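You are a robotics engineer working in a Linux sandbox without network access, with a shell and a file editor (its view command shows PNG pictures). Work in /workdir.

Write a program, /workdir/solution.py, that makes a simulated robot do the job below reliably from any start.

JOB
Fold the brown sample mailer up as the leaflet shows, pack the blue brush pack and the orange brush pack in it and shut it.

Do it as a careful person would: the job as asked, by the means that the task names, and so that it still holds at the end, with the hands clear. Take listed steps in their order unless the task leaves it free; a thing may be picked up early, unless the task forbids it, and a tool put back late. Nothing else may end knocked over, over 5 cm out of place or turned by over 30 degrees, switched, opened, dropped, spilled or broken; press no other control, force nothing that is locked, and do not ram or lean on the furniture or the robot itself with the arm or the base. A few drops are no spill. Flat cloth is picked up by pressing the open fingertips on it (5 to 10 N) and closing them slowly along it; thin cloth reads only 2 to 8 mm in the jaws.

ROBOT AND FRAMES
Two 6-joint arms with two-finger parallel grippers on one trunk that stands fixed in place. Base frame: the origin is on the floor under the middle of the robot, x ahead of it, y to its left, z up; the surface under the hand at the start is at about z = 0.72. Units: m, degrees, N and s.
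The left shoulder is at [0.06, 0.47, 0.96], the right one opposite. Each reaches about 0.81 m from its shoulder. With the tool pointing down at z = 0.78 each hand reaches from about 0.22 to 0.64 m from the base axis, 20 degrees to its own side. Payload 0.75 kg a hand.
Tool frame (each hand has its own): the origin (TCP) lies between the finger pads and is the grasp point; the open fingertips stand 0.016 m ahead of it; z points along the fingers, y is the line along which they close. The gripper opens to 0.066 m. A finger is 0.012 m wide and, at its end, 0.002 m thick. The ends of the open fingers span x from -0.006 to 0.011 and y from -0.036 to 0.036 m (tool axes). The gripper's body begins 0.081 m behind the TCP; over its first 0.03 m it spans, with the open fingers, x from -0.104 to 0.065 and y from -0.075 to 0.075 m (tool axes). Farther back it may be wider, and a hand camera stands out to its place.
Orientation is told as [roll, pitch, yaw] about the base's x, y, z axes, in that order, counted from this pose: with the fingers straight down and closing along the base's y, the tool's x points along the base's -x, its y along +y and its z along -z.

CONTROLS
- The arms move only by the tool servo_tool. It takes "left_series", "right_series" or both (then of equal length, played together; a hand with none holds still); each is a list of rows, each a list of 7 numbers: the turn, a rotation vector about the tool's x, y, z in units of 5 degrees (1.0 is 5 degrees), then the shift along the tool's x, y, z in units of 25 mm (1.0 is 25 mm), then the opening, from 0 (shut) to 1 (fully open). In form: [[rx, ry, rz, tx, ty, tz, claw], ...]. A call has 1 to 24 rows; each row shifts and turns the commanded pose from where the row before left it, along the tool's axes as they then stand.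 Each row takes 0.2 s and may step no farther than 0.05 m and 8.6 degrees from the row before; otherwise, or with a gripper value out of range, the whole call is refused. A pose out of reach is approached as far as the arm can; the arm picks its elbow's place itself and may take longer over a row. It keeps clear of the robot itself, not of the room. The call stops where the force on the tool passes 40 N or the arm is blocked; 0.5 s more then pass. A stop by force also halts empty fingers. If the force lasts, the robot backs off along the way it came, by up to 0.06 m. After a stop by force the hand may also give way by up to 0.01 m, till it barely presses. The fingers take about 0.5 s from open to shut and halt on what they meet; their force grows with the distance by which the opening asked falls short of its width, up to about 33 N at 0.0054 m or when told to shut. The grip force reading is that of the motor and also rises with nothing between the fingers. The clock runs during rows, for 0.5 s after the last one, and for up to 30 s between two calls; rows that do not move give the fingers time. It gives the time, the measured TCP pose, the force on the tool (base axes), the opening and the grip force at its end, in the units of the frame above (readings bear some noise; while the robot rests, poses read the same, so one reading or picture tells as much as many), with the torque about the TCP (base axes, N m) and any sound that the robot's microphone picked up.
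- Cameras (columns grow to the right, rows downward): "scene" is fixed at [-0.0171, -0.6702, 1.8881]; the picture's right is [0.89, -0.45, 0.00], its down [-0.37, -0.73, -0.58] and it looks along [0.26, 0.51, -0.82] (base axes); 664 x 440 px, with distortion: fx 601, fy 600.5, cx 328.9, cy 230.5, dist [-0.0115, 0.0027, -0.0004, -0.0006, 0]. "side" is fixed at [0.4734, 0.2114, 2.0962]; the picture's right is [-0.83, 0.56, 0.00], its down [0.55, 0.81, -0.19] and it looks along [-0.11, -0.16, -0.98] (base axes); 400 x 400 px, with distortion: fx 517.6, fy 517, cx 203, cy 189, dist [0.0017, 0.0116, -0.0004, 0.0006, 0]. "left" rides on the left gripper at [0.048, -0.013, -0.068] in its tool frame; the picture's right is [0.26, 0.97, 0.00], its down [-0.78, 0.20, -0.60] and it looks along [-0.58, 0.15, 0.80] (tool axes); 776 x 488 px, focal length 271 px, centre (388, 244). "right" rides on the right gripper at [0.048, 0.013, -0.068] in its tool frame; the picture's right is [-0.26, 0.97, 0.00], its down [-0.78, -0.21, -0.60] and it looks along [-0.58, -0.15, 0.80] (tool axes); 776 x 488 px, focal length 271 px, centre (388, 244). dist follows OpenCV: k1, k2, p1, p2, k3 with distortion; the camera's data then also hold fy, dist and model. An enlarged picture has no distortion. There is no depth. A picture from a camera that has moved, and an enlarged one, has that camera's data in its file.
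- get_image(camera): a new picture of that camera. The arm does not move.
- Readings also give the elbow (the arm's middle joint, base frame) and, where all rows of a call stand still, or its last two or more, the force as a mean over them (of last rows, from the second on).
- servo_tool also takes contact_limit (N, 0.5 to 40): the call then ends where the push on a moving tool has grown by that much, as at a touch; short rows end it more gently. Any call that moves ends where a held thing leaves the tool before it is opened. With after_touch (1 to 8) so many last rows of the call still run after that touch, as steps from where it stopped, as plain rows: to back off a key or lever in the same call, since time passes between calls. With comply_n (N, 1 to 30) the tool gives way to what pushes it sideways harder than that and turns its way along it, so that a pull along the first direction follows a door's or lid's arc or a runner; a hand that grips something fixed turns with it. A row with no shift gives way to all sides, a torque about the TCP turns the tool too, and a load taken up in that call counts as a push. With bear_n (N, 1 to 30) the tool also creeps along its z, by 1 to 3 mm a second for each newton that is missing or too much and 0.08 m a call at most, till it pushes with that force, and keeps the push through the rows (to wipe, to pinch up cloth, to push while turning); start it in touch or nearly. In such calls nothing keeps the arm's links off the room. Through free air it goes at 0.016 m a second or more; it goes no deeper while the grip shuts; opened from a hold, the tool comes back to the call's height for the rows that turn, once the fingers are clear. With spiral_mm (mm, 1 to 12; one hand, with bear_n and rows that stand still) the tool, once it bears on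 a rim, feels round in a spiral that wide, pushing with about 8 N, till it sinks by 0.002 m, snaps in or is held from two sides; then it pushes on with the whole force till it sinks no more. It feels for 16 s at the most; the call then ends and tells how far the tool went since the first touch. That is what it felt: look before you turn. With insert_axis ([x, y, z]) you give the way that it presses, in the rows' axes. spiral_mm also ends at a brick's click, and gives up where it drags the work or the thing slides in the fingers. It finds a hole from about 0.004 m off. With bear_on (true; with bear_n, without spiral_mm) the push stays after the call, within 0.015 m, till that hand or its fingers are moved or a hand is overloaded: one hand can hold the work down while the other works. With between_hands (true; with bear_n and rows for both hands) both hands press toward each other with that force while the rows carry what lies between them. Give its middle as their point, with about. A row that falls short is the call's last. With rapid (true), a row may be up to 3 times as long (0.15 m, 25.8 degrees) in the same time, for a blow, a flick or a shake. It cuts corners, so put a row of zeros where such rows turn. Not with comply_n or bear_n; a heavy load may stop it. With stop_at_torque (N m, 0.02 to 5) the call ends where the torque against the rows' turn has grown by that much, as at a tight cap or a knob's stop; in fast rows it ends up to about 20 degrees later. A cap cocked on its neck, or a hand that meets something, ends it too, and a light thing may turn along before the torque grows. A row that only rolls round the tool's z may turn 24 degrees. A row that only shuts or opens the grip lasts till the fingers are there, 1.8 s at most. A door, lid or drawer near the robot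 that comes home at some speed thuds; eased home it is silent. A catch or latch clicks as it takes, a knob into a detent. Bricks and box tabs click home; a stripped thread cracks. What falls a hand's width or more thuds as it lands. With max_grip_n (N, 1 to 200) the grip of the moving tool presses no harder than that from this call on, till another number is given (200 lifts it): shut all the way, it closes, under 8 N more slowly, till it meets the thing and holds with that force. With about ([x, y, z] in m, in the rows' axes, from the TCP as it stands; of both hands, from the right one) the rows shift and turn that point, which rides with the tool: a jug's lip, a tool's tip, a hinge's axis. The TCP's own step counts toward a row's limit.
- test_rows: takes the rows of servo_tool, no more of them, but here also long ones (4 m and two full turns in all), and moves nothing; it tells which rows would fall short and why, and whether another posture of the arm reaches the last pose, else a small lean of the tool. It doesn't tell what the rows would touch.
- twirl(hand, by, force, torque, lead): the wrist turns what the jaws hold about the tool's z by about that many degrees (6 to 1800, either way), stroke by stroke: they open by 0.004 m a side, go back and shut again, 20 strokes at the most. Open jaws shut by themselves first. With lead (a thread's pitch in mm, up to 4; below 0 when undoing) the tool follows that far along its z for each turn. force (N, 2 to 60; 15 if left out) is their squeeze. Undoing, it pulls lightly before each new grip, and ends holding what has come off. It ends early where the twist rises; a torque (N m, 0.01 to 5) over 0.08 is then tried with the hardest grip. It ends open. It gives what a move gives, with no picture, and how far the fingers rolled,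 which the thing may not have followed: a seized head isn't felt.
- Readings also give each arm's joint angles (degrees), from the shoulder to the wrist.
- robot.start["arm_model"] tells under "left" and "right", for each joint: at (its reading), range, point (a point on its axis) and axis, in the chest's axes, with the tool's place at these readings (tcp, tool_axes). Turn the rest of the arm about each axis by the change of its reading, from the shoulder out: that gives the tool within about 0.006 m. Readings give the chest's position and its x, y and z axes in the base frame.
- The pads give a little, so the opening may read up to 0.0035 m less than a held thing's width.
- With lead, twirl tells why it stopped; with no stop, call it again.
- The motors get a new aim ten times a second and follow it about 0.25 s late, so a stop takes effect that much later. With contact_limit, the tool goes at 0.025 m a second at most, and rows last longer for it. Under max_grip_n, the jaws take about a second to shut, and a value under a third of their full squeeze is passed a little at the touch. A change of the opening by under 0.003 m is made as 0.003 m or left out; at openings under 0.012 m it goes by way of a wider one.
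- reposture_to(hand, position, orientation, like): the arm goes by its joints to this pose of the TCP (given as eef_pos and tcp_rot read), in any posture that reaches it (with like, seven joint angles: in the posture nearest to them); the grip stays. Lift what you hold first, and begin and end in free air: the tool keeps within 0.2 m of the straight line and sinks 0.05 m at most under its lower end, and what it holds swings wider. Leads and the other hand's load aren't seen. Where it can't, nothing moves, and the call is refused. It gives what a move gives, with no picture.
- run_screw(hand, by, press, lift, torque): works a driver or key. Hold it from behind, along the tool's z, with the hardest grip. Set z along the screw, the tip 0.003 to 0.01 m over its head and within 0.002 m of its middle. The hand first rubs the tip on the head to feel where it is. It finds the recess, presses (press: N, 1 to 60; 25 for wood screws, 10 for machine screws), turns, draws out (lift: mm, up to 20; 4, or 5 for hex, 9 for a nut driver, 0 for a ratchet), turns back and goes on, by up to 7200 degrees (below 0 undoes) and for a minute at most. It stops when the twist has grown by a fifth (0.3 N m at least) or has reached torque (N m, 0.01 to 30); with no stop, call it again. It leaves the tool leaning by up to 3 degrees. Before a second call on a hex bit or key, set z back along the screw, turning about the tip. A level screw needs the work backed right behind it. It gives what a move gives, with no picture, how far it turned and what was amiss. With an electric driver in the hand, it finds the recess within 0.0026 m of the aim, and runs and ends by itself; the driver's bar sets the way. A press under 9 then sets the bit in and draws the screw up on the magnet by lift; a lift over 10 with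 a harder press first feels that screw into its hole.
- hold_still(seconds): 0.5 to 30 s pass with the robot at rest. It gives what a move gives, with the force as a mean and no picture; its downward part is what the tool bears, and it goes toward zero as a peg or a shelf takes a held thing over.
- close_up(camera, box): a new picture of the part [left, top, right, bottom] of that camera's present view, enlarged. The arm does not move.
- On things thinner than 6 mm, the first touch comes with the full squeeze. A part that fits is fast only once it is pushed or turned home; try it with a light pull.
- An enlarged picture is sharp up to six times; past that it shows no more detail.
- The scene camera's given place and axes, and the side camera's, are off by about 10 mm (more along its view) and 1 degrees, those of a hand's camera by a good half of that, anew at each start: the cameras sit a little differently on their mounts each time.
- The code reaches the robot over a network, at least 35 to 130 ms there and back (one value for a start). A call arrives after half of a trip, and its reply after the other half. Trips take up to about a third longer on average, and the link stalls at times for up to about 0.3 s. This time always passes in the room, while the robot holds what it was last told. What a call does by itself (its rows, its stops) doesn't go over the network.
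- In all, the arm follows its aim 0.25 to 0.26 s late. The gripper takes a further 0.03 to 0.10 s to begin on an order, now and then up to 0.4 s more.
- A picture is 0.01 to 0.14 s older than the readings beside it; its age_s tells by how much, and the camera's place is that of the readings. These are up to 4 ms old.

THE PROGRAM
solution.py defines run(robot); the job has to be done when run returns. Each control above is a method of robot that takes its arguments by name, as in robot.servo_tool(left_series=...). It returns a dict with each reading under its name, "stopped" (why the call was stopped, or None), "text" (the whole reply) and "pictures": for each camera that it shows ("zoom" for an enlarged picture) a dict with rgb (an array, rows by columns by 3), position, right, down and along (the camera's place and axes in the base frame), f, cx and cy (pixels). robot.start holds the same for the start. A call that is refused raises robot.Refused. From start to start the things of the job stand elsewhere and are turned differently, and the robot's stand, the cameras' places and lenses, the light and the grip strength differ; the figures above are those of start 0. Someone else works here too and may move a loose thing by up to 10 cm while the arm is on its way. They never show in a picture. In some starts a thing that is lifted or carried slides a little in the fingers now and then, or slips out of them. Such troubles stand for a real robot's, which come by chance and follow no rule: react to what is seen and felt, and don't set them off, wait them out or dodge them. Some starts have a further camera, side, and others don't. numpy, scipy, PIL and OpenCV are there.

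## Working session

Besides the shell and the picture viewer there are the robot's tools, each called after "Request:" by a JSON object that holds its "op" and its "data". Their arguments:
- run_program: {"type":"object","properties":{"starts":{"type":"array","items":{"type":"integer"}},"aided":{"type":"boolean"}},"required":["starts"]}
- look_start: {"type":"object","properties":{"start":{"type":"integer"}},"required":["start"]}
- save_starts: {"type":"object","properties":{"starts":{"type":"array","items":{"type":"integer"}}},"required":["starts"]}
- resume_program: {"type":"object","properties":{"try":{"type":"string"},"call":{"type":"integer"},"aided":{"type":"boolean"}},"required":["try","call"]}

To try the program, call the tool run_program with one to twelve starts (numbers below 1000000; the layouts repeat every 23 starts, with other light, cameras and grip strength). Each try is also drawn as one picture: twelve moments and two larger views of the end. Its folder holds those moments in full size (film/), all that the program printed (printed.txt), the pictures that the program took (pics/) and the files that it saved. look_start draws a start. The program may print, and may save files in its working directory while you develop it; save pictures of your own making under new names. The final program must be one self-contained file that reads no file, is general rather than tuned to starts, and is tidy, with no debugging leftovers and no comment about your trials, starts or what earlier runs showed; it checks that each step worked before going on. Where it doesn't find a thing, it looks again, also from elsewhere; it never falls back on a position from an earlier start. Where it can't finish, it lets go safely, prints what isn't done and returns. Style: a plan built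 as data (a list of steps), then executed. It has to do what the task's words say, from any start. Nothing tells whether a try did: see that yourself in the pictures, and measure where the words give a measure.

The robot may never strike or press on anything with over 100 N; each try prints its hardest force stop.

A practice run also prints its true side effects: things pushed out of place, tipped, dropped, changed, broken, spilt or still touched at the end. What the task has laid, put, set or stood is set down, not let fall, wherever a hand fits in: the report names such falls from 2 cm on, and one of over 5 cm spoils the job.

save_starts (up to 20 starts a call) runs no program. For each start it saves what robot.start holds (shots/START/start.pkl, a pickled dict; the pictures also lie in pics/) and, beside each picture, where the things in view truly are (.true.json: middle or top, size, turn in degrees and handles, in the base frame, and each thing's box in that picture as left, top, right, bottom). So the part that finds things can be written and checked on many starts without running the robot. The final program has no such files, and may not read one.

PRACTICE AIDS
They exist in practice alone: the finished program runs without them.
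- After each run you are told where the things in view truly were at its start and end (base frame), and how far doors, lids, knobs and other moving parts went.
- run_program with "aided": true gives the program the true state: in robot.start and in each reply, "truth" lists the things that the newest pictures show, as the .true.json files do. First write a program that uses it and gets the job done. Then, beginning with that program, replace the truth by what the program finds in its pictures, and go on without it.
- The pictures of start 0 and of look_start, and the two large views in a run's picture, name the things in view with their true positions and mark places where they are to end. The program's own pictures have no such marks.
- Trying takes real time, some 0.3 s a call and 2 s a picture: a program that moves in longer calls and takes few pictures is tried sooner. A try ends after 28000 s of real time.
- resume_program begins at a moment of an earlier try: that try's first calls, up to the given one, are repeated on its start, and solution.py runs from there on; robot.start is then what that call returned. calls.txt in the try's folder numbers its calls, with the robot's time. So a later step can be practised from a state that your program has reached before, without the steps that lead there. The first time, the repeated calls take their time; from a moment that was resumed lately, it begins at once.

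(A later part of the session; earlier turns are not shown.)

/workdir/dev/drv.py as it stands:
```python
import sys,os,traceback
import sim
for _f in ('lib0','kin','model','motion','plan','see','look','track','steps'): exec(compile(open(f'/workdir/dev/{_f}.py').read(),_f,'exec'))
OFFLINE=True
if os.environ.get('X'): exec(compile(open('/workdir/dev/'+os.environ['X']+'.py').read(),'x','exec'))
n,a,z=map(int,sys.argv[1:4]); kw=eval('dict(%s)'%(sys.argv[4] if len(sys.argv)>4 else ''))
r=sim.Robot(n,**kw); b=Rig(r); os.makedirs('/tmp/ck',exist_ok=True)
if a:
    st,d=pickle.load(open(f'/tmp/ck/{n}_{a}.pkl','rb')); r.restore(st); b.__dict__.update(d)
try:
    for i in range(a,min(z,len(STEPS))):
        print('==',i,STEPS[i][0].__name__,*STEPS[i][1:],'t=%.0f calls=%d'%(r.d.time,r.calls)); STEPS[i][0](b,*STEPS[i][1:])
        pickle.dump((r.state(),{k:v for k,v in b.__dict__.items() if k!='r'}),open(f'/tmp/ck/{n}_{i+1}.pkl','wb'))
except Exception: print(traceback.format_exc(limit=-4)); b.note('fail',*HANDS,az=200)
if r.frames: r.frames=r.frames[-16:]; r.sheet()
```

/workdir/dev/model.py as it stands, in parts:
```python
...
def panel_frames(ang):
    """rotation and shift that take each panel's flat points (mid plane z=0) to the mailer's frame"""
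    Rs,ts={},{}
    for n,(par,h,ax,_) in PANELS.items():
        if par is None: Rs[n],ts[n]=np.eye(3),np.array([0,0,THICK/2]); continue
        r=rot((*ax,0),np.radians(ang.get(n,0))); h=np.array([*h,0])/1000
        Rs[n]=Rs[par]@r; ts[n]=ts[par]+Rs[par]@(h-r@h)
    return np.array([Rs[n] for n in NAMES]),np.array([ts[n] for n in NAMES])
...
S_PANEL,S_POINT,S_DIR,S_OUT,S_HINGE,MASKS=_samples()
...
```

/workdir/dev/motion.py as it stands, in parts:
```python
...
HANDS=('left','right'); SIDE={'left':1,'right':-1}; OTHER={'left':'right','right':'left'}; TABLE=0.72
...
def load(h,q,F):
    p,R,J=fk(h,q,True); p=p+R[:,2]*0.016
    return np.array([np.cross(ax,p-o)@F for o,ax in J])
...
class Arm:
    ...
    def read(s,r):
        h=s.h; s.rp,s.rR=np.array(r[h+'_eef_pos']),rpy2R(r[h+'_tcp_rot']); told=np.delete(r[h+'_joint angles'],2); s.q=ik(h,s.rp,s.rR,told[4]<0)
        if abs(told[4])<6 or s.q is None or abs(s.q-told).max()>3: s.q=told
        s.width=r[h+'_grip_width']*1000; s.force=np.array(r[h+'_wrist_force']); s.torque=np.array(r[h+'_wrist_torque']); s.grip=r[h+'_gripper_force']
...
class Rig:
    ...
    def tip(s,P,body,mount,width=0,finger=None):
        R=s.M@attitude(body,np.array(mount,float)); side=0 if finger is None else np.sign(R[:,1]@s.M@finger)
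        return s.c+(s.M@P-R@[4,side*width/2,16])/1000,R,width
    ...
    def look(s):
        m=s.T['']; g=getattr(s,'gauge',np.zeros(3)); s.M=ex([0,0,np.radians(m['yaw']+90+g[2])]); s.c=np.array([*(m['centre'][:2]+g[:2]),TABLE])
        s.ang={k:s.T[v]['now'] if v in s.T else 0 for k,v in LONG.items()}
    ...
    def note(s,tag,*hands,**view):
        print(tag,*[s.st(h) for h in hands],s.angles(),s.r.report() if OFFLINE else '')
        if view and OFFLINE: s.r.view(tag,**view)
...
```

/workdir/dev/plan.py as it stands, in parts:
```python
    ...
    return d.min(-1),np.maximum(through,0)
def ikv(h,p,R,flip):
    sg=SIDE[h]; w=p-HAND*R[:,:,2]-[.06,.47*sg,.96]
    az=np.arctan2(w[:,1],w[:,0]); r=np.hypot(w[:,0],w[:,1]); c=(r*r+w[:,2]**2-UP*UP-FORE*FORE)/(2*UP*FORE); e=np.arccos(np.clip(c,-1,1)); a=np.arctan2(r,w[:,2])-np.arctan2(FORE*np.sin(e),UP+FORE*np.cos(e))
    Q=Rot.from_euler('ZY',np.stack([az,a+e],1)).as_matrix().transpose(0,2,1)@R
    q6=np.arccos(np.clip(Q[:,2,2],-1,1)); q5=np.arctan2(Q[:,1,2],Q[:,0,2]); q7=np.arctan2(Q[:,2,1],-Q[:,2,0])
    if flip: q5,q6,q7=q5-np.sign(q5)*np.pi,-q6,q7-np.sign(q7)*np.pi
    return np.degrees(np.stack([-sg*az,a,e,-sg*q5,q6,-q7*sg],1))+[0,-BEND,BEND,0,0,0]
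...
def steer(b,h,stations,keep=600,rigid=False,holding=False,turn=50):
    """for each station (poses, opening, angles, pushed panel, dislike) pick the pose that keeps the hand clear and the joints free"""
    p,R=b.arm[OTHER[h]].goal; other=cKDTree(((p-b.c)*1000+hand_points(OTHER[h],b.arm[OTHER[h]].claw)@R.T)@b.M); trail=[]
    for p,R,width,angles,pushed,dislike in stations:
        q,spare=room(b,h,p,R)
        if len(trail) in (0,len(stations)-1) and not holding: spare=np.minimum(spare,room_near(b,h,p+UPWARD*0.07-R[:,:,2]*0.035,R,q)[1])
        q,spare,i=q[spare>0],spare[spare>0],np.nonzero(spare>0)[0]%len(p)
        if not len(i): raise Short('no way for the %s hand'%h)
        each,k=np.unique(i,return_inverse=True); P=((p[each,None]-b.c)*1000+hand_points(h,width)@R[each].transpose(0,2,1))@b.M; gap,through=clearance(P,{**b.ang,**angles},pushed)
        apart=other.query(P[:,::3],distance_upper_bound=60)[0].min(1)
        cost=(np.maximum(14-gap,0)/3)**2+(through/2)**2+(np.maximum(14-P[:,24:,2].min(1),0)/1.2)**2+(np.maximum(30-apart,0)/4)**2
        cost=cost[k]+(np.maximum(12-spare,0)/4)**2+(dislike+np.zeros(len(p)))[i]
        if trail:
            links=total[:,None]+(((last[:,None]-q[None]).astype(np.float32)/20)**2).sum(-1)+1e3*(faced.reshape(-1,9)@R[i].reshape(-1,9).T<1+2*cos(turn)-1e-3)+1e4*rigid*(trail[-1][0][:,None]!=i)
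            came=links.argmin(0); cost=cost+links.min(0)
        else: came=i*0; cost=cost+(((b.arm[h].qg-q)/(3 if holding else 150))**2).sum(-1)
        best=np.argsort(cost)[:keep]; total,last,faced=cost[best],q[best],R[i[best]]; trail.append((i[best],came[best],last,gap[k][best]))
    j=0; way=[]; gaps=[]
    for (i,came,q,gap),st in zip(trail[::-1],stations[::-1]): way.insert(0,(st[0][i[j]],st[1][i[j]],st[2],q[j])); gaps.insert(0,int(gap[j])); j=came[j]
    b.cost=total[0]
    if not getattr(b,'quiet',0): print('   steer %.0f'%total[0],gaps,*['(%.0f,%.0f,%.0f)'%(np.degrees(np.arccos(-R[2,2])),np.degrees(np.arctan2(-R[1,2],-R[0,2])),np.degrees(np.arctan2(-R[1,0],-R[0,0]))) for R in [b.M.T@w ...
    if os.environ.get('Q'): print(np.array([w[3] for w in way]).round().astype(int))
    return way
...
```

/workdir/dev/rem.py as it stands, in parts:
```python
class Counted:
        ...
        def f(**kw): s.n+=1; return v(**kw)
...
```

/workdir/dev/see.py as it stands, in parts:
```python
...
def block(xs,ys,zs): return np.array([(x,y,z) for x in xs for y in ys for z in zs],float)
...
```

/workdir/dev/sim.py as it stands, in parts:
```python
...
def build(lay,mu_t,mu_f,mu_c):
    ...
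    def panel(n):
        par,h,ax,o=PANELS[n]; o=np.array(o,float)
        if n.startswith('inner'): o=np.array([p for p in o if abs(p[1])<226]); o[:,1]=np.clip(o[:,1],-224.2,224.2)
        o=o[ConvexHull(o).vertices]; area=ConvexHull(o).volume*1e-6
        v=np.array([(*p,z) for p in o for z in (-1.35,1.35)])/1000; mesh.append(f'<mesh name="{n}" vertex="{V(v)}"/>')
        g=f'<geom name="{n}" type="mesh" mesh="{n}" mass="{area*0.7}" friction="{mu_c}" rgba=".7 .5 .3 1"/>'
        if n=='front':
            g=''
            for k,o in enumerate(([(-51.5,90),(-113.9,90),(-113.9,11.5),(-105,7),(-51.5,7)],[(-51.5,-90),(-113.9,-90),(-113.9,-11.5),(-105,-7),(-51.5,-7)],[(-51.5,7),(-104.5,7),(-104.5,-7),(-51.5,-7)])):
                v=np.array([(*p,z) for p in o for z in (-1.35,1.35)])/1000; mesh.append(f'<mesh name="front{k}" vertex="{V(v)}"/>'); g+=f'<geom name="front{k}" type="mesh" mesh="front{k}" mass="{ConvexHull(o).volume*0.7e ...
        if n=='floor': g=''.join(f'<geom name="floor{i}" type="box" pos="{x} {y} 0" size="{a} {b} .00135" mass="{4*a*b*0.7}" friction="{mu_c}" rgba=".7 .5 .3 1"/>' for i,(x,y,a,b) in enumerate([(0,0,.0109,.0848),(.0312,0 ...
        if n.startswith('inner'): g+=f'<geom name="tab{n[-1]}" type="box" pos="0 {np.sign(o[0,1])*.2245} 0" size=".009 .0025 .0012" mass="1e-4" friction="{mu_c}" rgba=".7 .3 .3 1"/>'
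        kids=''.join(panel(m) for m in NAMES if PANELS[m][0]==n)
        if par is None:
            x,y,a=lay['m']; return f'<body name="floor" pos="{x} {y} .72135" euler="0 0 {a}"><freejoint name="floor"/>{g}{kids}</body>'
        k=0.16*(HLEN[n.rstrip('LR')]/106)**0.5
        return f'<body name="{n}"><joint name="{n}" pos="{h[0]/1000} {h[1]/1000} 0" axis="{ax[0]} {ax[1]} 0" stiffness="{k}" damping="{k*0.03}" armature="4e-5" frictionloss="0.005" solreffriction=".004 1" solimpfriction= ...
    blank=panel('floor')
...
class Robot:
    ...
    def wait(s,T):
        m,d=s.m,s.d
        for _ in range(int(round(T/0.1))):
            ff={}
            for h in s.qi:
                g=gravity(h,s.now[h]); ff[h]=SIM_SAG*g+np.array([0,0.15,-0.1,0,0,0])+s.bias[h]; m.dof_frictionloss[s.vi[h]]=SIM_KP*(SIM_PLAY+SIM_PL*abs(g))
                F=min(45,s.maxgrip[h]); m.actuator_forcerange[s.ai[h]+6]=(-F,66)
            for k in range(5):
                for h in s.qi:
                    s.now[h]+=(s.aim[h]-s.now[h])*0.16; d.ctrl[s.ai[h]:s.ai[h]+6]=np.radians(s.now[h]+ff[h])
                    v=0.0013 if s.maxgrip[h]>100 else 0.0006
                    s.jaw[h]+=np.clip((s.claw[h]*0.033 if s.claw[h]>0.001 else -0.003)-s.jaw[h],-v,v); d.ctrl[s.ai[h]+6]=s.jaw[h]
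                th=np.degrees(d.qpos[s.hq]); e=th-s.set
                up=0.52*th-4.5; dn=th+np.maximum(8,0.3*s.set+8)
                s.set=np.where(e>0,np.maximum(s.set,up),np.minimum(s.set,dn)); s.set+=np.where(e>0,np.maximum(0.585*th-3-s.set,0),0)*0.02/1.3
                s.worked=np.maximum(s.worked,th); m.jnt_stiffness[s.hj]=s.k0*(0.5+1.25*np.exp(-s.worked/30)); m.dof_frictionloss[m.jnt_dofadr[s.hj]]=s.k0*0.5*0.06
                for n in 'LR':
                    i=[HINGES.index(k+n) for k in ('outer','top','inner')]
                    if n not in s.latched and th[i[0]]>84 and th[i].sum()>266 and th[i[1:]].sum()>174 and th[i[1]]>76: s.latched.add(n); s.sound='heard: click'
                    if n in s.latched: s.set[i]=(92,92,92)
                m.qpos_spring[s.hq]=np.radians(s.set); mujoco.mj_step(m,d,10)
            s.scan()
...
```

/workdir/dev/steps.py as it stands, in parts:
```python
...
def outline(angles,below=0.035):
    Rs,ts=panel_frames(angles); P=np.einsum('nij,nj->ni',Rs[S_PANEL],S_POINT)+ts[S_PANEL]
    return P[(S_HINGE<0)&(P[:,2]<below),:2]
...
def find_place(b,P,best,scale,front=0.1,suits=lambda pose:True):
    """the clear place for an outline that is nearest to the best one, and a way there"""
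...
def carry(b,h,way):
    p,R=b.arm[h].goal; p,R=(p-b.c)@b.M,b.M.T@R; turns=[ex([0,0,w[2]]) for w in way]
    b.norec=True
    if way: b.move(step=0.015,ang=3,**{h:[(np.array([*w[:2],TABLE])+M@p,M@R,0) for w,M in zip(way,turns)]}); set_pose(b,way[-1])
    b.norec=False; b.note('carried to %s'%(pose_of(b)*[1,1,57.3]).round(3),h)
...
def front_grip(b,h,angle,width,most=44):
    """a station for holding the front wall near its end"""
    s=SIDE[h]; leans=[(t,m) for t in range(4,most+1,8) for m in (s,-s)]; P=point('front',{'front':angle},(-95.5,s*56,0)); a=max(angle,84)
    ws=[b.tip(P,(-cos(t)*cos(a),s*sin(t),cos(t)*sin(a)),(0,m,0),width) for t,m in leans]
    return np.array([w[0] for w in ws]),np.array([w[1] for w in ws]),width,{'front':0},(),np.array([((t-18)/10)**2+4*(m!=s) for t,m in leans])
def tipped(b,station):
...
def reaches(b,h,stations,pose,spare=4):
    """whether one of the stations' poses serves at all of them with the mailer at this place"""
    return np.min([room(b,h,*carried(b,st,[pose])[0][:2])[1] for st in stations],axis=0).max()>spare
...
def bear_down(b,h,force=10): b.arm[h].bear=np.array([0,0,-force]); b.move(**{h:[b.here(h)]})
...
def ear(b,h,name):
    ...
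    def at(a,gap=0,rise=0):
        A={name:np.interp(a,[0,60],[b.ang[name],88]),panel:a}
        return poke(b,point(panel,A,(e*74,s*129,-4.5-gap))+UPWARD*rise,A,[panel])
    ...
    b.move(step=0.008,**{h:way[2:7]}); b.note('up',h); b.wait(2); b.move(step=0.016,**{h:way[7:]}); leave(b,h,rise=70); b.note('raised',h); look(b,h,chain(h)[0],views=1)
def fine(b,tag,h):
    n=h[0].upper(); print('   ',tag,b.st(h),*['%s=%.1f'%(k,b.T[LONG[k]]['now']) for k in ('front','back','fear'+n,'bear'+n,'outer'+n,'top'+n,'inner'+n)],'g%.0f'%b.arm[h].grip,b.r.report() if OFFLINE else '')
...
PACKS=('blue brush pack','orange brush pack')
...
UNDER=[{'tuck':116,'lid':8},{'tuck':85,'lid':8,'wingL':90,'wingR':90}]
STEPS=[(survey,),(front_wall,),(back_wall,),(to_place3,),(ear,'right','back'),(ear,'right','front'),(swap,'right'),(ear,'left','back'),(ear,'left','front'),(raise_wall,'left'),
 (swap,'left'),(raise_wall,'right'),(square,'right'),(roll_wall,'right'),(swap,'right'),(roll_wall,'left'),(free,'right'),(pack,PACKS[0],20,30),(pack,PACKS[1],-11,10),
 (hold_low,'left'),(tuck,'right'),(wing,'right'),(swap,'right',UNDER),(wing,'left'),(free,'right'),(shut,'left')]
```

```bash
cd /workdir/dev; python3 drv.py 12 4 6 "mu_f=0.9,mu_c=0.7,mu_t=0.8" 2>&1 | cut -c1-330; python3 - <<'E'
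import json,numpy as np
for i,l in enumerate(json.load(open('lay.json'))): print(i,np.round(l['m'][:2],2),round(np.degrees(l['m'][2])),np.round(l['tray'][:2],2),round(l['tray'][2]+90)%180-90,end=' | ' if i%2==0 else '\n')
E
```

```text
== 4 ear right back t=197 calls=100
   steer 22 [38, 13, 17, 16, 16, 15, 21, 15, 15, 12, 3, 12, 14, 19, 22, 55] (56,-101,136) (48,-110,160) (48,-110,160) (48,-110,160) (48,-110,160) (48,-110,160)
start r[  80 -158   48] F[0 0 0] w0  |m [0 0] 0 t0 L.tipp>front:25 L.tipm>front:25
ear in r[ 33 -57  24] F[-1 -2  1] w0 back=72 lid=-1 bearR=148 wingR=39 |m [1 0] 1 t0 L.tipp>front:25 L.tipm>front:24 R.tipp>bearR:9 R.finm>bearR:15 R.tipm>bearR:2 R.rail>wingR:16
ear done r[  15 -140  110] F[0 0 0] w0 back=74 bearR=87 |m [0 0] 1 t0 L.tipp>front:24 L.tipm>front:24 R.tipm>bearR:2
== 5 ear right front t=216 calls=107
   steer 5 [41, 21, 17, 17, 21, 23, 23, 15, 13, 18, 11, 17, 13, 21, 24, 42] (56,-72,156) (56,-72,156) (48,-78,-176) (48,-78,-176) (48,-78,-176) (48,-78,-176)
start r[ -80 -158   48] F[0 0 0] w0  |m [0 0] -0 t0 L.tipp>front:24 L.tipm>front:24
ear in r[-29 -59  23] F[ 1 -3  0] w0 fearR=151 |m [0 0] -0 t0 L.tipp>front:25 L.tipm>front:24 R.tipm>fearR:6
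ear done r[ -15 -140  110] F[0 0 0] w0 fearR=89 |m [-1 -1] -0 t0 L.tipp>front:25 L.tipm>front:24 R.tipm>fearR:2
0 [0.33 0.09] 28 [ 0.39 -0.31] -32 | 1 [0.41 0.25] -13 [ 0.5 -0.1] -76
2 [0.35 0.29] -22 [ 0.42 -0.1 ] 80 | 3 [0.32 0.27] 0 [ 0.39 -0.14] -30
4 [0.43 0.19] 22 [ 0.56 -0.26] 33 | 5 [0.32 0.13] -17 [ 0.44 -0.16] 54
6 [0.35 0.17] -36 [ 0.38 -0.21] 19 | 7 [0.34 0.21] -11 [ 0.44 -0.22] -28
8 [0.46 0.27] 17 [ 0.52 -0.06] -2 | 9 [0.4  0.23] -4 [ 0.51 -0.12] -41
10 [0.34 0.15] 8 [ 0.42 -0.26] -11 | 11 [0.32 0.21] -13 [ 0.4  -0.14] 81
12 [0.36 0.1 ] 31 [ 0.44 -0.24] 20 | 13 [0.38 0.16] 26 [ 0.45 -0.24] -33
14 [0.41 0.19] 1 [ 0.56 -0.18] -77 | 15 [0.37 0.28] -4 [ 0.49 -0.13] 68
16 [0.34 0.14] 16 [ 0.4  -0.25] -37 | 17 [0.44 0.21] 18 [ 0.57 -0.17] 30
18 [0.36 0.23] 1 [ 0.45 -0.2 ] 33 | 19 [0.41 0.16] 4 [ 0.48 -0.23] -88
20 [0.35 0.31] -20 [ 0.53 -0.07] -33 | 21 [0.31 0.16] 14 [ 0.43 -0.18] 40
22 [0.38 0.26] -5 [ 0.43 -0.08] 78 | 
```

```bash
cd /workdir/dev; python3 - <<'E'
s=open('sim.py').read()
s=s.replace("{2.46 if n","{2.5 if n").replace("s.k0*0.5*0.06","s.k0*0.5*0.08")
open('sim.py','w').write(s)
s=open('steps.py').read()
s=s.replace("A={name:np.interp(a,[0,60],[b.ang[name],88]),panel:a}","A={name:np.interp(a,[0,50,95,150],[b.ang[name],88,88,73 if name=='back' else 88]),panel:a}")
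s=s.replace("def fine(b,tag,h):",'''def draw_near(b,h):
    """carry the mailer, its flaps raised, to where both hands reach its side walls well"""
    def suits(pose): return all(reaches(b,g,[front_grip(b,g,74,30,36),front_grip(b,g,88,0,36)],pose) for g in HANDS)
    P=np.vstack([outline(b.ang),block((-0.06,0.06),np.linspace(-0.2,0.2,21),(0,))[:,:2]])
    route=find_place(b,P,(0.335,0.02,4),(0.025,0.04,10),0.14,suits); b.arm[h].bear=np.array([0,0,-2.]); carry(b,h,route); bear_down(b,h); look(b,OTHER[h],'back',views=1)
def fine(b,tag,h):''')
s=s.replace("(raise_wall,'right'),(square","(raise_wall,'right'),(draw_near,'left'),(square")
open('steps.py','w').write(s)
E
time python3 drv.py 12 0 18 "mu_f=0.9,mu_c=0.7,mu_t=0.8" > /tmp/o.txt 2>&1; grep -A4 "^== 4" /tmp/o.txt | cut -c1-200;  sed -n '/^== 12/,$p' /tmp/o.txt | grep -v travel| sed 's/[LR].tip[pm]>front:[0-9]* //g' | cut -c1-230
```

```text
== 4 ear right back t=197 calls=99
   steer 11 [38, 13, 12, 15, 16, 14, 21, 16, 19, 19, 11, 17, 16, 19, 21, 55] (56,-101,136) (56,-101,136) (48,-110,160) (48,-110,160) (48,-110,160) (48,-110,160)
start r[  80 -158   48] F[0 0 0] w0  |m [0 0] 0 t0 L.tipp>front:25 L.tipm>front:24
ear in r[ 42 -58  29] F[-1 -2  1] w0 back=63 bearR=151 wingR=48 topR=0 |m [1 0] 1 t0 L.tipp>front:25 L.tipm>front:24 R.tipp>bearR:11 R.finm>bearR:8 R.tipm>bearR:10 R.rail>wingR:11
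ear done r[  15 -140  110] F[0 0 0] w0 back=75 bearR=90 |m [1 0] 1 t0 L.tipp>front:25 L.tipm>front:24 R.tipm>bearR:3
== 12 draw_near left t=349 calls=168
carried to [0.34 0.07 4.  ] l[-51  54  43] F[0 0 0] w3 back=77 lid=-1 outerR=48 |m [ 2 -2] -0 t0 L.tipm>front:24
== 13 square right t=352 calls=170
   steer 2 [37, 30, 20, 17, 20, 32, 40] (64,-93,-173) (64,-93,-173) (64,-93,-173)
pushed r[ 33 -70 157] F[3 0 1] w0 back=93 lid=12 |m [-1 -1] -0 t0 R.tipm>lid:3 L.rail>tuck:3
== 14 roll_wall right t=368 calls=178
   steer 159 [29, 26, 34, 27, 15, 10, 12, 6, 9, 6, 2, 4, 1, 2, 0, 3] (56,-110,167) (64,-108,166) (45,-119,166) (38,-162,170) (17,160,-178) (25,167,-177)
before r[   4 -241   47] F[0 0 0] w32 back=85 lid=5 |m [0 0] -0 t0 R.tipm>lid:3 L.rail>tuck:3 R.tipm>tuck:4
    roll6 r[  9 -83  71] F[-3 -5  2] w47 front=88.2 back=72.0 fearR=90.1 bearR=92.7 outerR=90.9 topR=35.2 innerR=8.0 g0 R.finm>innerR:0 R.tipm>innerR:9
    roll13 r[ 14 -80  26] F[ 0 -1  5] w28 front=88.4 back=69.0 fearR=89.8 bearR=93.2 outerR=90.0 topR=68.8 innerR=89.8 g1 R.tipm>innerR:6 R.tipp>outerR:9 R.cam>wingR:4
    roll16 r[ 13 -90  22] F[1 1 0] w11 front=88.5 back=68.2 fearR=89.1 bearR=90.0 outerR=89.4 topR=68.7 innerR=111.9 g15 R.cam>wingR:1 R.tipp>outerR:17 R.tipm>innerR:17
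    wrung r[ 16 -94  31] F[-2 -6 10] w24 front=92.0 back=67.8 fearR=89.3 bearR=90.3 outerR=89.9 topR=64.2 innerR=116.2 g9 R.tipm>innerR:11 R.tipp>outerR:10 R.finp>outerR:11 R.rail>front:17
    eased r[ 16 -94  31] F[ 0 -2  8] w25 front=91.1 back=67.9 fearR=89.6 bearR=90.7 outerR=90.1 topR=61.7 innerR=117.3 g4 R.rail>front:13 R.finp>outerR:25 R.tipm>innerR:22
    wrung r[ 14 -94  30] F[-3 -7 10] w24 front=92.0 back=68.1 fearR=89.2 bearR=90.1 outerR=89.8 topR=63.4 innerR=116.9 g9 R.rail>front:19 R.finp>outerR:12 R.tipm>innerR:11 R.tipp>outerR:10
    eased r[ 15 -93  30] F[ 0 -2  8] w25 front=91.3 back=68.2 fearR=89.3 bearR=90.5 outerR=89.9 topR=61.3 innerR=118.2 g4 R.rail>front:12 R.finp>outerR:24 R.tipm>innerR:23
    wrung r[ 14 -93  30] F[-3 -5  9] w24 front=91.9 back=68.7 fearR=89.3 bearR=90.1 outerR=89.9 topR=61.9 innerR=118.3 g9 R.rail>front:16 R.finp>outerR:12 R.tipm>innerR:11 R.tipp>outerR:9
    eased r[ 14 -93  30] F[-1 -1  8] w25 front=91.5 back=68.7 fearR=89.3 bearR=90.5 outerR=90.0 topR=60.0 innerR=119.4 g5 R.rail>front:11 R.finp>outerR:24 R.tipm>innerR:24
side done r[ -8 -87 116] F[0 0 0] w32 back=72 lid=3 bearR=84 wingR=76 outerR=53 topR=41 innerR=71 |m [4 3] 1 t0 R.rail>front:16 R.finp>outerR:14 R.tipm>innerR:5
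== 15 swap right t=417 calls=202
   steer 16 [6, 7, 87] (21,-106,-88)
front gripped r[-57 -45  59] F[-4 -2 10] w3 front=84 back=76 bearR=90 topR=39 innerR=72 |m [0 0] 0 t0 R.tipp>innerR:9 R.tipp>front:22
== 16 roll_wall left t=434 calls=212
   steer 16 [33, 30, 38, 45, 37, 24, 26, 26, 30, 29, 23, 16, 15, 15, 15, 15] (54,100,-174) (63,99,-173) (45,119,-166) (18,132,-177) (7,-124,180) (7,-124,180)
before l[  4 241  48] F[0 0 0] w32 front=88 |m [0 0] 0 t0 R.tipm>front:25
    roll6 l[ 8 83 71] F[-1  1  1] w47 front=87.7 back=75.7 fearL=92.3 bearL=91.4 outerL=90.7 topL=31.3 innerL=15.3 g0 L.finp>innerL:0 L.tipp>innerL:2
    roll13 l[ 9 82 23] F[1 1 4] w28 front=87.8 back=76.3 fearL=92.3 bearL=95.5 outerL=90.6 topL=70.2 innerL=89.1 g2 L.tipp>innerL:3 L.tipm>outerL:6
    roll16 l[ 9 91 21] F[ 2 -3 -2] w10 front=87.9 back=75.9 fearL=89.1 bearL=89.9 outerL=89.4 topL=68.2 innerL=112.4 g15 L.tipm>outerL:18 L.tipp>innerL:16
    wrung l[ 9 97 25] F[2 1 4] w24 front=88.5 back=76.5 fearL=89.3 bearL=90.2 outerL=90.1 topL=70.1 innerL=110.5 g9 L.tipp>innerL:14 L.tipm>outerL:12 L.finm>outerL:12
    eased l[ 9 97 25] F[2 0 4] w25 front=88.3 back=76.5 fearL=89.4 bearL=90.0 outerL=90.1 topL=68.0 innerL=112.5 g4 L.finm>outerL:24 L.tipp>innerL:24
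    wrung l[ 7 97 24] F[0 1 4] w25 front=88.6 back=77.8 fearL=89.5 bearL=90.3 outerL=90.3 topL=72.2 innerL=108.4 g9 L.finm>outerL:15 L.tipp>innerL:12 L.tipm>outerL:12
    eased l[ 8 97 24] F[1 0 3] w25 front=88.5 back=77.7 fearL=89.6 bearL=90.1 outerL=90.3 topL=70.3 innerL=110.3 g5 L.finm>outerL:26 L.tipp>innerL:20
    wrung l[ 7 96 24] F[0 1 4] w24 front=88.4 back=79.5 fearL=89.9 bearL=90.2 outerL=90.7 topL=75.6 innerL=105.3 g9 L.finm>outerL:16 L.tipp>innerL:14 L.tipm>outerL:10 R.rail>wingR:2
    eased l[ 7 96 24] F[ 1 -1  3] w25 front=88.3 back=79.6 fearL=89.9 bearL=89.9 outerL=90.6 topL=74.7 innerL=106.0 g4 R.rail>wingR:1 L.finm>outerL:25 L.tipp>innerL:21
side done l[  2  87 120] F[0 0 0] w32 back=79 lid=1 fearL=89 bearL=87 outerL=53 topL=44 innerL=68 |m [3 0] -0 t0 L.finm>outerL:15 L.tipp>innerL:7 R.rail>wingR:1 L.tipm>topL:1
== 17 free right t=484 calls=235
real	1m41.673s
user	1m45.775s
sys	0m1.995s
```

```bash
cd /workdir/dev; python3 - <<'E'
s=open('plan.py').read()
s=s.replace("trail.append((i[best],came[best],last,gap[k][best]))","trail.append((i[best],came[best],last,gap[k][best])); dbg.append(np.c_[through[k],P[:,24:,2].min(1)[k],apart[k].clip(0,99),spare][best])").replace("; trail=[]\n","; trail=[]; dbg=[]\n")
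s=s.replace("gaps.insert(0,int(gap[j])); j=came[j]","gaps.insert(0,int(gap[j])); more.insert(0,np.r_[q[j],gap[j],dbg.pop()[j]]); j=came[j]").replace("way=[]; gaps=[]","way=[]; gaps=[]; more=[]")
s=s.replace("print(np.array([w[3] for w in way]).round().astype(int))","print('q gap through low apart spare',np.array(more).round().astype(int),sep='\\n')")
open('plan.py','w').write(s)
E
Q=1 python3 drv.py 12 14 15 "mu_f=0.9,mu_c=0.7,mu_t=0.8" 2>&1 | head -19 | cut -c1-150; Q=1 python3 drv.py 12 10 11 "mu_f=0.9,mu_c=0.7,mu_t=0.8" 2>&1 | grep steer;  Q=1 python3 drv.py 12 4 5 "mu_f=0.9,mu_c=0.7,mu_t=0.8" 2>&1 | head -19 | cut -c1-150
```

```text
== 14 roll_wall right t=368 calls=179
   steer 159 [29, 26, 34, 27, 15, 10, 12, 6, 9, 6, 2, 4, 1, 2, 0, 3] (56,-110,167) (64,-108,166) (45,-119,166) (38,-162,170) (17,160,-178) (25,167,-17
q gap through low apart spare
[[ 27  32 135 126  48  91  30   0  30  99  26]
 [ 32  33 133 130  46  92  27   0  27  99  29]
 [ 39  34 128 135  46  95  35   0  35  99  28]
 [ 42  35 125 139  48  97  27   0  42  99  27]
 [ 51  39 122 160  52  87  15   0  31  99  10]
 [ 51  36 117 151  35  93  10   0  45  99  19]
 [ 55  33 110 141  11 101  13   0  64  99  25]
 [ 59  35 105 118  -5 124   6   0  64  99  23]
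 [ 66  39 101 102 -23 140  10   0  54  45  21]
 [ 67  41  95 118 -30 121   7   0  51  33  20]
 [ 68  44  91 124 -36 112   3   0  45  29  20]
 [ 64  47  78 156 -47  76   4   5  67  22  14]
 [ 64  51  70 160 -57  71   2   4  60  28  10]
 [ 65  50  74 155 -54  75   3   3  58  30  15]
 [ 66  49  77 149 -52  81   1   1  55  27  18]
 [ 66  48  78 149 -51  81   3   3  56  28  17]]
   steer 7 [15, 15, 90] (13,116,89)
== 4 ear right back t=197 calls=100
   steer 11 [38, 13, 12, 15, 16, 14, 21, 16, 19, 19, 11, 17, 16, 19, 21, 55] (56,-101,136) (56,-101,136) (48,-110,160) (48,-110,160) (48,-110,160) (48
q gap through low apart spare
[[ 38  43 102 -70 -35  -1  39   0  39  99  24]
 [ 42  48  97 -66 -34  -3  14   0  14  99  19]
 [ 43  48 100 -62 -34  -6  13   0  13  99  19]
 [ 44  46 103 -59 -34  -9  15   0  15  99  21]
 [ 51  42 104 -49 -19 -35  17   0  23  99  25]
 [ 53  43 104 -45 -19 -58  15   0  26  99  24]
 [ 54  43 103 -44 -17 -58  21   0  26  99  24]
 [ 56  44 100 -45 -16 -56  16   0  27  99  23]
 [ 56  45  97 -51 -14 -50  19   0  30  99  22]
 [ 56  47  93 -60 -13 -40  19   0  31  99  20]
 [ 55  49  89 -70 -12 -31  12   0  29  99  18]
 [ 56  46  94 -56 -13 -44  17   0  31  99  21]
 [ 56  44  99 -46 -15 -54  16   0  28  99  23]
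 [ 55  43 102 -44 -17 -58  19   0  26  99  24]
 [ 54  42 105 -44 -18 -59  22   0  30  99  25]
 [ 51  35 112 -48 -19 -56  56   0  56  99  29]]
```

```bash
cd /workdir/dev; cat > x8.py <<'E'
_mv=Rig.move
def mv(s,step=0.01,ang=4,free=False,soft=0.1,kw={},**paths):
    n=max(map(len,paths.values()))
    if n<5: return _mv(s,step,ang,free,soft,kw,**paths)
    for i in range(n): _mv(s,step,ang,free,soft,kw,**{h:w[i:i+1] for h,w in paths.items()}); s.note('w%d'%i,*paths,az=float(os.environ.get('AZ',0)),el=float(os.environ.get('EL',80)),half=0.17,at=(20,-60,60))
Rig.move=mv
E
X=x8 python3 drv.py 12 4 5 "mu_f=0.9,mu_c=0.7,mu_t=0.8" 2>&1 | sed 's/[LR].tip[pm]>front:[0-9]* //g'| head -14 | cut -c1-150
```

```text
== 4 ear right back t=197 calls=100
   steer 11 [38, 13, 12, 15, 16, 14, 21, 16, 19, 19, 11, 17, 16, 19, 21, 55] (56,-101,136) (56,-101,136) (48,-110,160) (48,-110,160) (48,-110,160) (48
start r[  80 -158   48] F[0 0 0] w0  |m [0 0] 0 t0 L.tipm>front:24
w0 r[  76 -131   23] F[ 0 -2  1] w0  |m [0 0] 0 t0 R.tipp>bearR:8
w1 r[  63 -131   20] F[ 0 -1 -1] w0 back=80 bearR=10 |m [0 0] 0 t0 R.tipp>bearR:8
w2 r[  48 -130   24] F[ 1 -1  0] w0 bearR=26 |m [ 0 -1] 0 t0 R.tipp>bearR:2
w3 r[  34 -125   25] F[1 0 0] w0 back=89 bearR=40 |m [ 0 -1] 0 t0 R.tipp>bearR:2 R.finm>bearR:1
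w4 r[  27 -120   24] F[ 0 -5 -1] w0 front=89 back=94 bearR=50 wingR=7 topR=0 |m [0 0] 0 t0 R.finm>bearR:1 R.tipm>bearR:2 R.rail>wingR:5
w5 r[  20 -105   27] F[ 1 -3  2] w0 back=85 lid=-2 bearR=74 wingR=44 |m [0 0] 0 t0 R.rail>wingR:5 R.tipm>bearR:1
w6 r[ 18 -91  28] F[ 0 -3  3] w0 back=80 lid=1 bearR=94 wingR=62 |m [0 0] 0 t0 R.rail>wingR:3 R.tipm>bearR:2
w7 r[ 22 -78  30] F[ 0 -3  2] w0 back=75 bearR=112 wingR=77 |m [0 0] 0 t0 R.rail>wingR:2 R.tipm>bearR:2
w8 r[ 30 -66  31] F[-1 -3  2] w0 back=70 lid=2 bearR=133 wingR=88 |m [0 0] 0 t0 R.rail>wingR:2 R.tipm>bearR:4
w9 r[ 42 -58  28] F[-1 -3  1] w0 back=63 lid=5 bearR=152 wingR=96 |m [0 0] 0 t0 R.tipm>bearR:2 R.rail>wingR:2
ear in r[ 42 -58  28] F[-1 -3  1] w0  |m [0 0] 0 t0 
```

```bash
cd /workdir/dev; python3 - <<'E'
s=open('plan.py').read()
s=s.replace('''def ikv(h,p,R,flip):''','''def edge_gap(p,R,angles):
    """how far the cut edges keep from the body of hands at these poses (mm, mailer frame)"""
    Rs,ts=panel_frames(angles); E=(np.einsum('nij,nj->ni',Rs[S_PANEL],S_POINT)+ts[S_PANEL])[S_HINGE<0][::2]*1000; q=(E[E[:,2]>12]-p[:,None])@R
    return np.min([np.linalg.norm(np.maximum(abs(q-middle)-half,0),axis=-1).min(1,initial=99) for middle,half in (((0,0,-85),(30,76,15)),((-67,0,-108),(37,24,27)),((0,0,-190),(30,40,90)))],axis=0)
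def ikv(h,p,R,flip):''')
s=s.replace("        apart=other.query","        gap=np.minimum(gap,edge_gap((p[each]-b.c)@b.M*1000,b.M.T@R[each],{**b.ang,**angles})); apart=other.query")
open('plan.py','w').write(s)
s=open('steps.py').read()
s=s[:s.index('STEPS=[')]+'''STEPS=[(survey,),(front_wall,),(back_wall,),(to_place3,),(ear,'right','back'),(ear,'right','front'),(swap,'right'),(ear,'left','back'),(ear,'left','front'),(raise_wall,'left'),
 (square,'left'),(roll_wall,'left'),(swap,'left'),(raise_wall,'right'),(draw_near,'left'),(roll_wall,'right'),(free,'left'),(pack,PACKS[0],20,30),(pack,PACKS[1],-11,10),
 (hold_low,'left'),(tuck,'right'),(wing,'right'),(swap,'right',UNDER),(wing,'left'),(free,'right'),(shut,'left')]
'''
s=s.replace("((t-18)/10)**2","((t-24)/10)**2")
open('steps.py','w').write(s)
E
cat > f.sh <<'E'
#!/bin/bash
# f.sh layout from to : run offline, condensed
python3 drv.py $1 $2 $3 "mu_f=0.9,mu_c=0.7,mu_t=0.8" > /tmp/o$1.txt 2>&1; grep -v "travel" /tmp/o$1.txt | sed 's/[LR].tip[pm]>front:[0-9]* *//g' | cut -c1-${W:-200}
E
chmod +x f.sh; ./f.sh 12 3 17 | grep -v "^start\|^before\|^in \|roll6"
```

```text
== 3 to_place3 t=183 calls=92
   steer 9 [55, 45, 60, 60, 87] (21,106,88) (20,97,91)
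front gripped l[-61  55  44] F[1 3 7] w3 front=83 back=81 |m [-3 -1] 0 t0 
carried to [0.345 0.12  0.   ] l[-53  57  44] F[-1  1  1] w3 front=88 back=77 lid=-1 |m [0 1] 0 t0 
== 4 ear right back t=197 calls=100
   steer 11 [38, 14, 12, 15, 14, 14, 21, 16, 18, 18, 11, 17, 16, 19, 22, 55] (56,-101,136) (56,-101,136) (48,-110,160) (48,-110,160) (48,-110,160) (48,-110,160)
ear in r[ 42 -58  29] F[-1 -2  1] w0 back=63 bearR=151 wingR=48 topR=0 |m [1 0] 1 t0 R.tipp>bearR:5 R.tipm>bearR:9 R.finm>bearR:11 R.rail>wingR:12
ear done r[  15 -140  110] F[0 0 0] w0 back=75 bearR=90 |m [1 0] 1 t0 R.tipm>bearR:2
== 5 ear right front t=216 calls=107
   steer 6 [41, 21, 17, 17, 21, 22, 14, 11, 13, 18, 11, 16, 11, 12, 17, 41] (56,-72,156) (56,-72,156) (48,-78,-176) (48,-78,-176) (48,-78,-176) (48,-78,-176)
ear in r[-29 -59  23] F[ 1 -3  0] w0 fearR=151 |m [0 0] -0 t0 R.tipm>fearR:6
ear done r[ -15 -140  110] F[0 0 0] w0 fearR=90 |m [-1 -1] -1 t0 R.tipm>fearR:2
== 6 swap right t=233 calls=114
   steer 5 [17, 19, 84] (29,-101,-87)
front gripped r[-59 -55  45] F[0 0 0] w3 front=84 |m [-3  0] -0 t0 
== 7 ear left back t=250 calls=124
   steer 8 [38, 15, 14, 14, 13, 17, 20, 16, 17, 18, 10, 17, 16, 19, 22, 55] (56,101,-136) (48,110,-131) (48,110,-160) (48,110,-160) (48,110,-160) (48,110,-160)
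ear in l[40 58 28] F[-1  3  1] w0 back=70 bearL=154 wingR=46 |m [ 1 -1] -0 t0 L.tipm>bearL:1 R.rail>wingR:1 L.tipp>bearL:4
ear done l[ 15 140 110] F[0 0 0] w0 back=78 bearL=91 |m [ 0 -1] -0 t0 L.tipp>bearL:2
== 8 ear left front t=269 calls=132
   steer 7 [44, 24, 33, 33, 31, 22, 23, 14, 13, 13, 11, 15, 12, 22, 27, 53] (48,63,144) (32,68,124) (48,78,163) (48,78,163) (48,78,176) (48,78,176)
ear in l[-31  58  24] F[ 1  3 -1] w0 fearL=156 |m [0 0] -0 t0 L.finp>fearL:12 L.tipm>fearL:5 L.tipp>fearL:4
ear done l[-15 140 110] F[0 0 0] w0 fearL=92 |m [0 0] 0 t0 L.tipp>fearL:2
== 9 raise_wall left t=287 calls=139
   steer 3 [20, 18, 23, 42, 59, 46, 27, 67, 61, 77] (45,90,-180) (52,90,-180) (64,90,-180) (56,90,-180)
up l[  6  75 117] F[ 0  1 -1] w66 front=88 outerL=89 topL=5 innerL=3 |m [ 4 -3] -0 t0 L.tipm>innerL:2 L.finm>tabL:1 L.finm>innerL:1
raised l[  6 222 172] F[0 0 0] w66 outerL=50 topL=2 innerL=2 |m [ 4 -3] -0 t0 L.tipm>innerL:1
== 10 square left t=309 calls=149
   steer 2 [57, 35, 27, 19, 27, 28, 46] (64,80,174) (64,80,174) (64,80,174)
pushed l[ 29  69 155] F[1 1 0] w0 back=93 lid=14 wingL=1 wingR=7 |m [-1  1] 0 t0 L.tipm>wingL:3 R.rail>wingR:4 L.tipm>lid:2
== 11 roll_wall left t=325 calls=157
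   steer 15 [33, 30, 38, 41, 32, 27, 12, 16, 16, 16, 16, 16, 12, 13, 13, 13] (54,100,-174) (63,99,-173) (44,113,-169) (24,147,-175) (21,-164,178) (21,-164,178)
    roll13 l[13 82 22] F[0 1 4] w28 front=87.8 back=83.9 fearL=92.3 bearL=90.7 outerL=90.7 topL=91.1 innerL=68.9 g2 L.tipp>innerL:3 L.tipm>outerL:5
    roll16 l[12 91 21] F[ 1 -1  0] w10 front=87.8 back=83.9 fearL=89.8 bearL=89.9 outerL=90.7 topL=69.6 innerL=111.1 g13 L.tipm>outerL:19 L.tipp>innerL:13
  ! heard: click
    wrung l[13 96 23] F[0 1 4] w25 front=87.9 back=84.3 fearL=90.0 bearL=90.1 outerL=90.9 topL=93.4 innerL=87.6 g9 L.tipp>innerL:13 L.tipm>outerL:9 L.finm>outerL:12
    eased l[13 96 23] F[1 1 4] w25 front=87.8 back=84.2 fearL=90.0 bearL=90.1 outerL=90.8 topL=92.5 innerL=88.6 g7 L.finm>outerL:25 L.tipp>innerL:22
side done l[ -6  87 117] F[0 0 0] w32 fearL=90 bearL=90 outerL=91 topL=92 innerL=89 |m [0 0] -0 t0 L.rail>front:5
== 12 swap left t=355 calls=171
   steer 6 [12, 10, 87] (21,105,88)
front gripped l[-56  55  45] F[0 0 0] w3 front=84 lid=4 |m [ 0 -1] -0 t0 
== 13 raise_wall right t=372 calls=181
   steer 3 [20, 18, 19, 16, 27, 38, 27, 30, 61, 77] (45,-90,180) (52,-90,180) (64,-90,180) (56,-90,180)
up r[  7 -79 111] F[-1 -4 -2] w66 front=89 back=82 lid=-9 topL=90 innerL=90 wingR=59 outerR=90 topR=-2 innerR=-22 |m [0 5] 1 t0 R.tipp>innerR:14 R.tipp>tabR:7 R.finp>tabR:2 R.finp>innerR:1
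raised r[   6 -222  172] F[0 0 0] w66 lid=-2 wingR=36 outerR=51 topR=2 innerR=-13 |m [-1  5] 1 t0 R.tipp>innerR:4
== 14 draw_near left t=394 calls=191
carried to [0.34 0.07 4.  ] l[-53  53  44] F[6 2 7] w3 lid=-1 outerR=48 |m [-1 -3] -1 t0 
== 15 roll_wall right t=397 calls=193
   steer 23 [37, 34, 41, 27, 11, 17, 17, 9, 14, 13, 16, 14, 11, 12, 12, 10] (54,-90,180) (63,-90,180) (44,-113,169) (31,-156,173) (21,164,-178) (21,164,-178)
    roll13 r[ 15 -82  25] F[ 0 -2  4] w28 front=88.7 back=82.1 fearR=89.9 bearR=90.7 outerR=90.5 topR=87.3 innerR=71.3 g1 R.tipm>innerR:6 R.tipp>outerR:9 R.cam>wingR:2
    roll16 r[ 15 -91  25] F[0 1 2] w10 front=88.8 back=82.1 fearR=89.8 bearR=90.0 outerR=90.6 topR=69.4 innerR=111.3 g13 R.cam>wingR:1 R.tipp>outerR:20 R.tipm>innerR:14
  ! heard: click
    wrung r[ 14 -96  27] F[ 1 -2  5] w24 front=89.1 back=83.8 fearR=90.0 bearR=90.1 outerR=90.9 topR=93.2 innerR=88.0 g9 R.cam>wingR:2 R.tipm>innerR:13 R.tipp>outerR:10 R.finp>outerR:12
    eased r[ 14 -96  27] F[ 0 -1  4] w24 front=88.9 back=83.7 fearR=89.8 bearR=89.8 outerR=90.6 topR=92.5 innerR=88.5 g2 R.cam>wingR:2 R.finp>outerR:23 R.tipm>innerR:21
side done r[ -6 -87 117] F[0 0 0] w32 back=83 lid=-3 wingR=85 outerR=90 topR=91 innerR=89 |m [1 0] 1 t0 R.cam>wingR:2 R.rail>front:9
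== 16 free left t=428 calls=207
```

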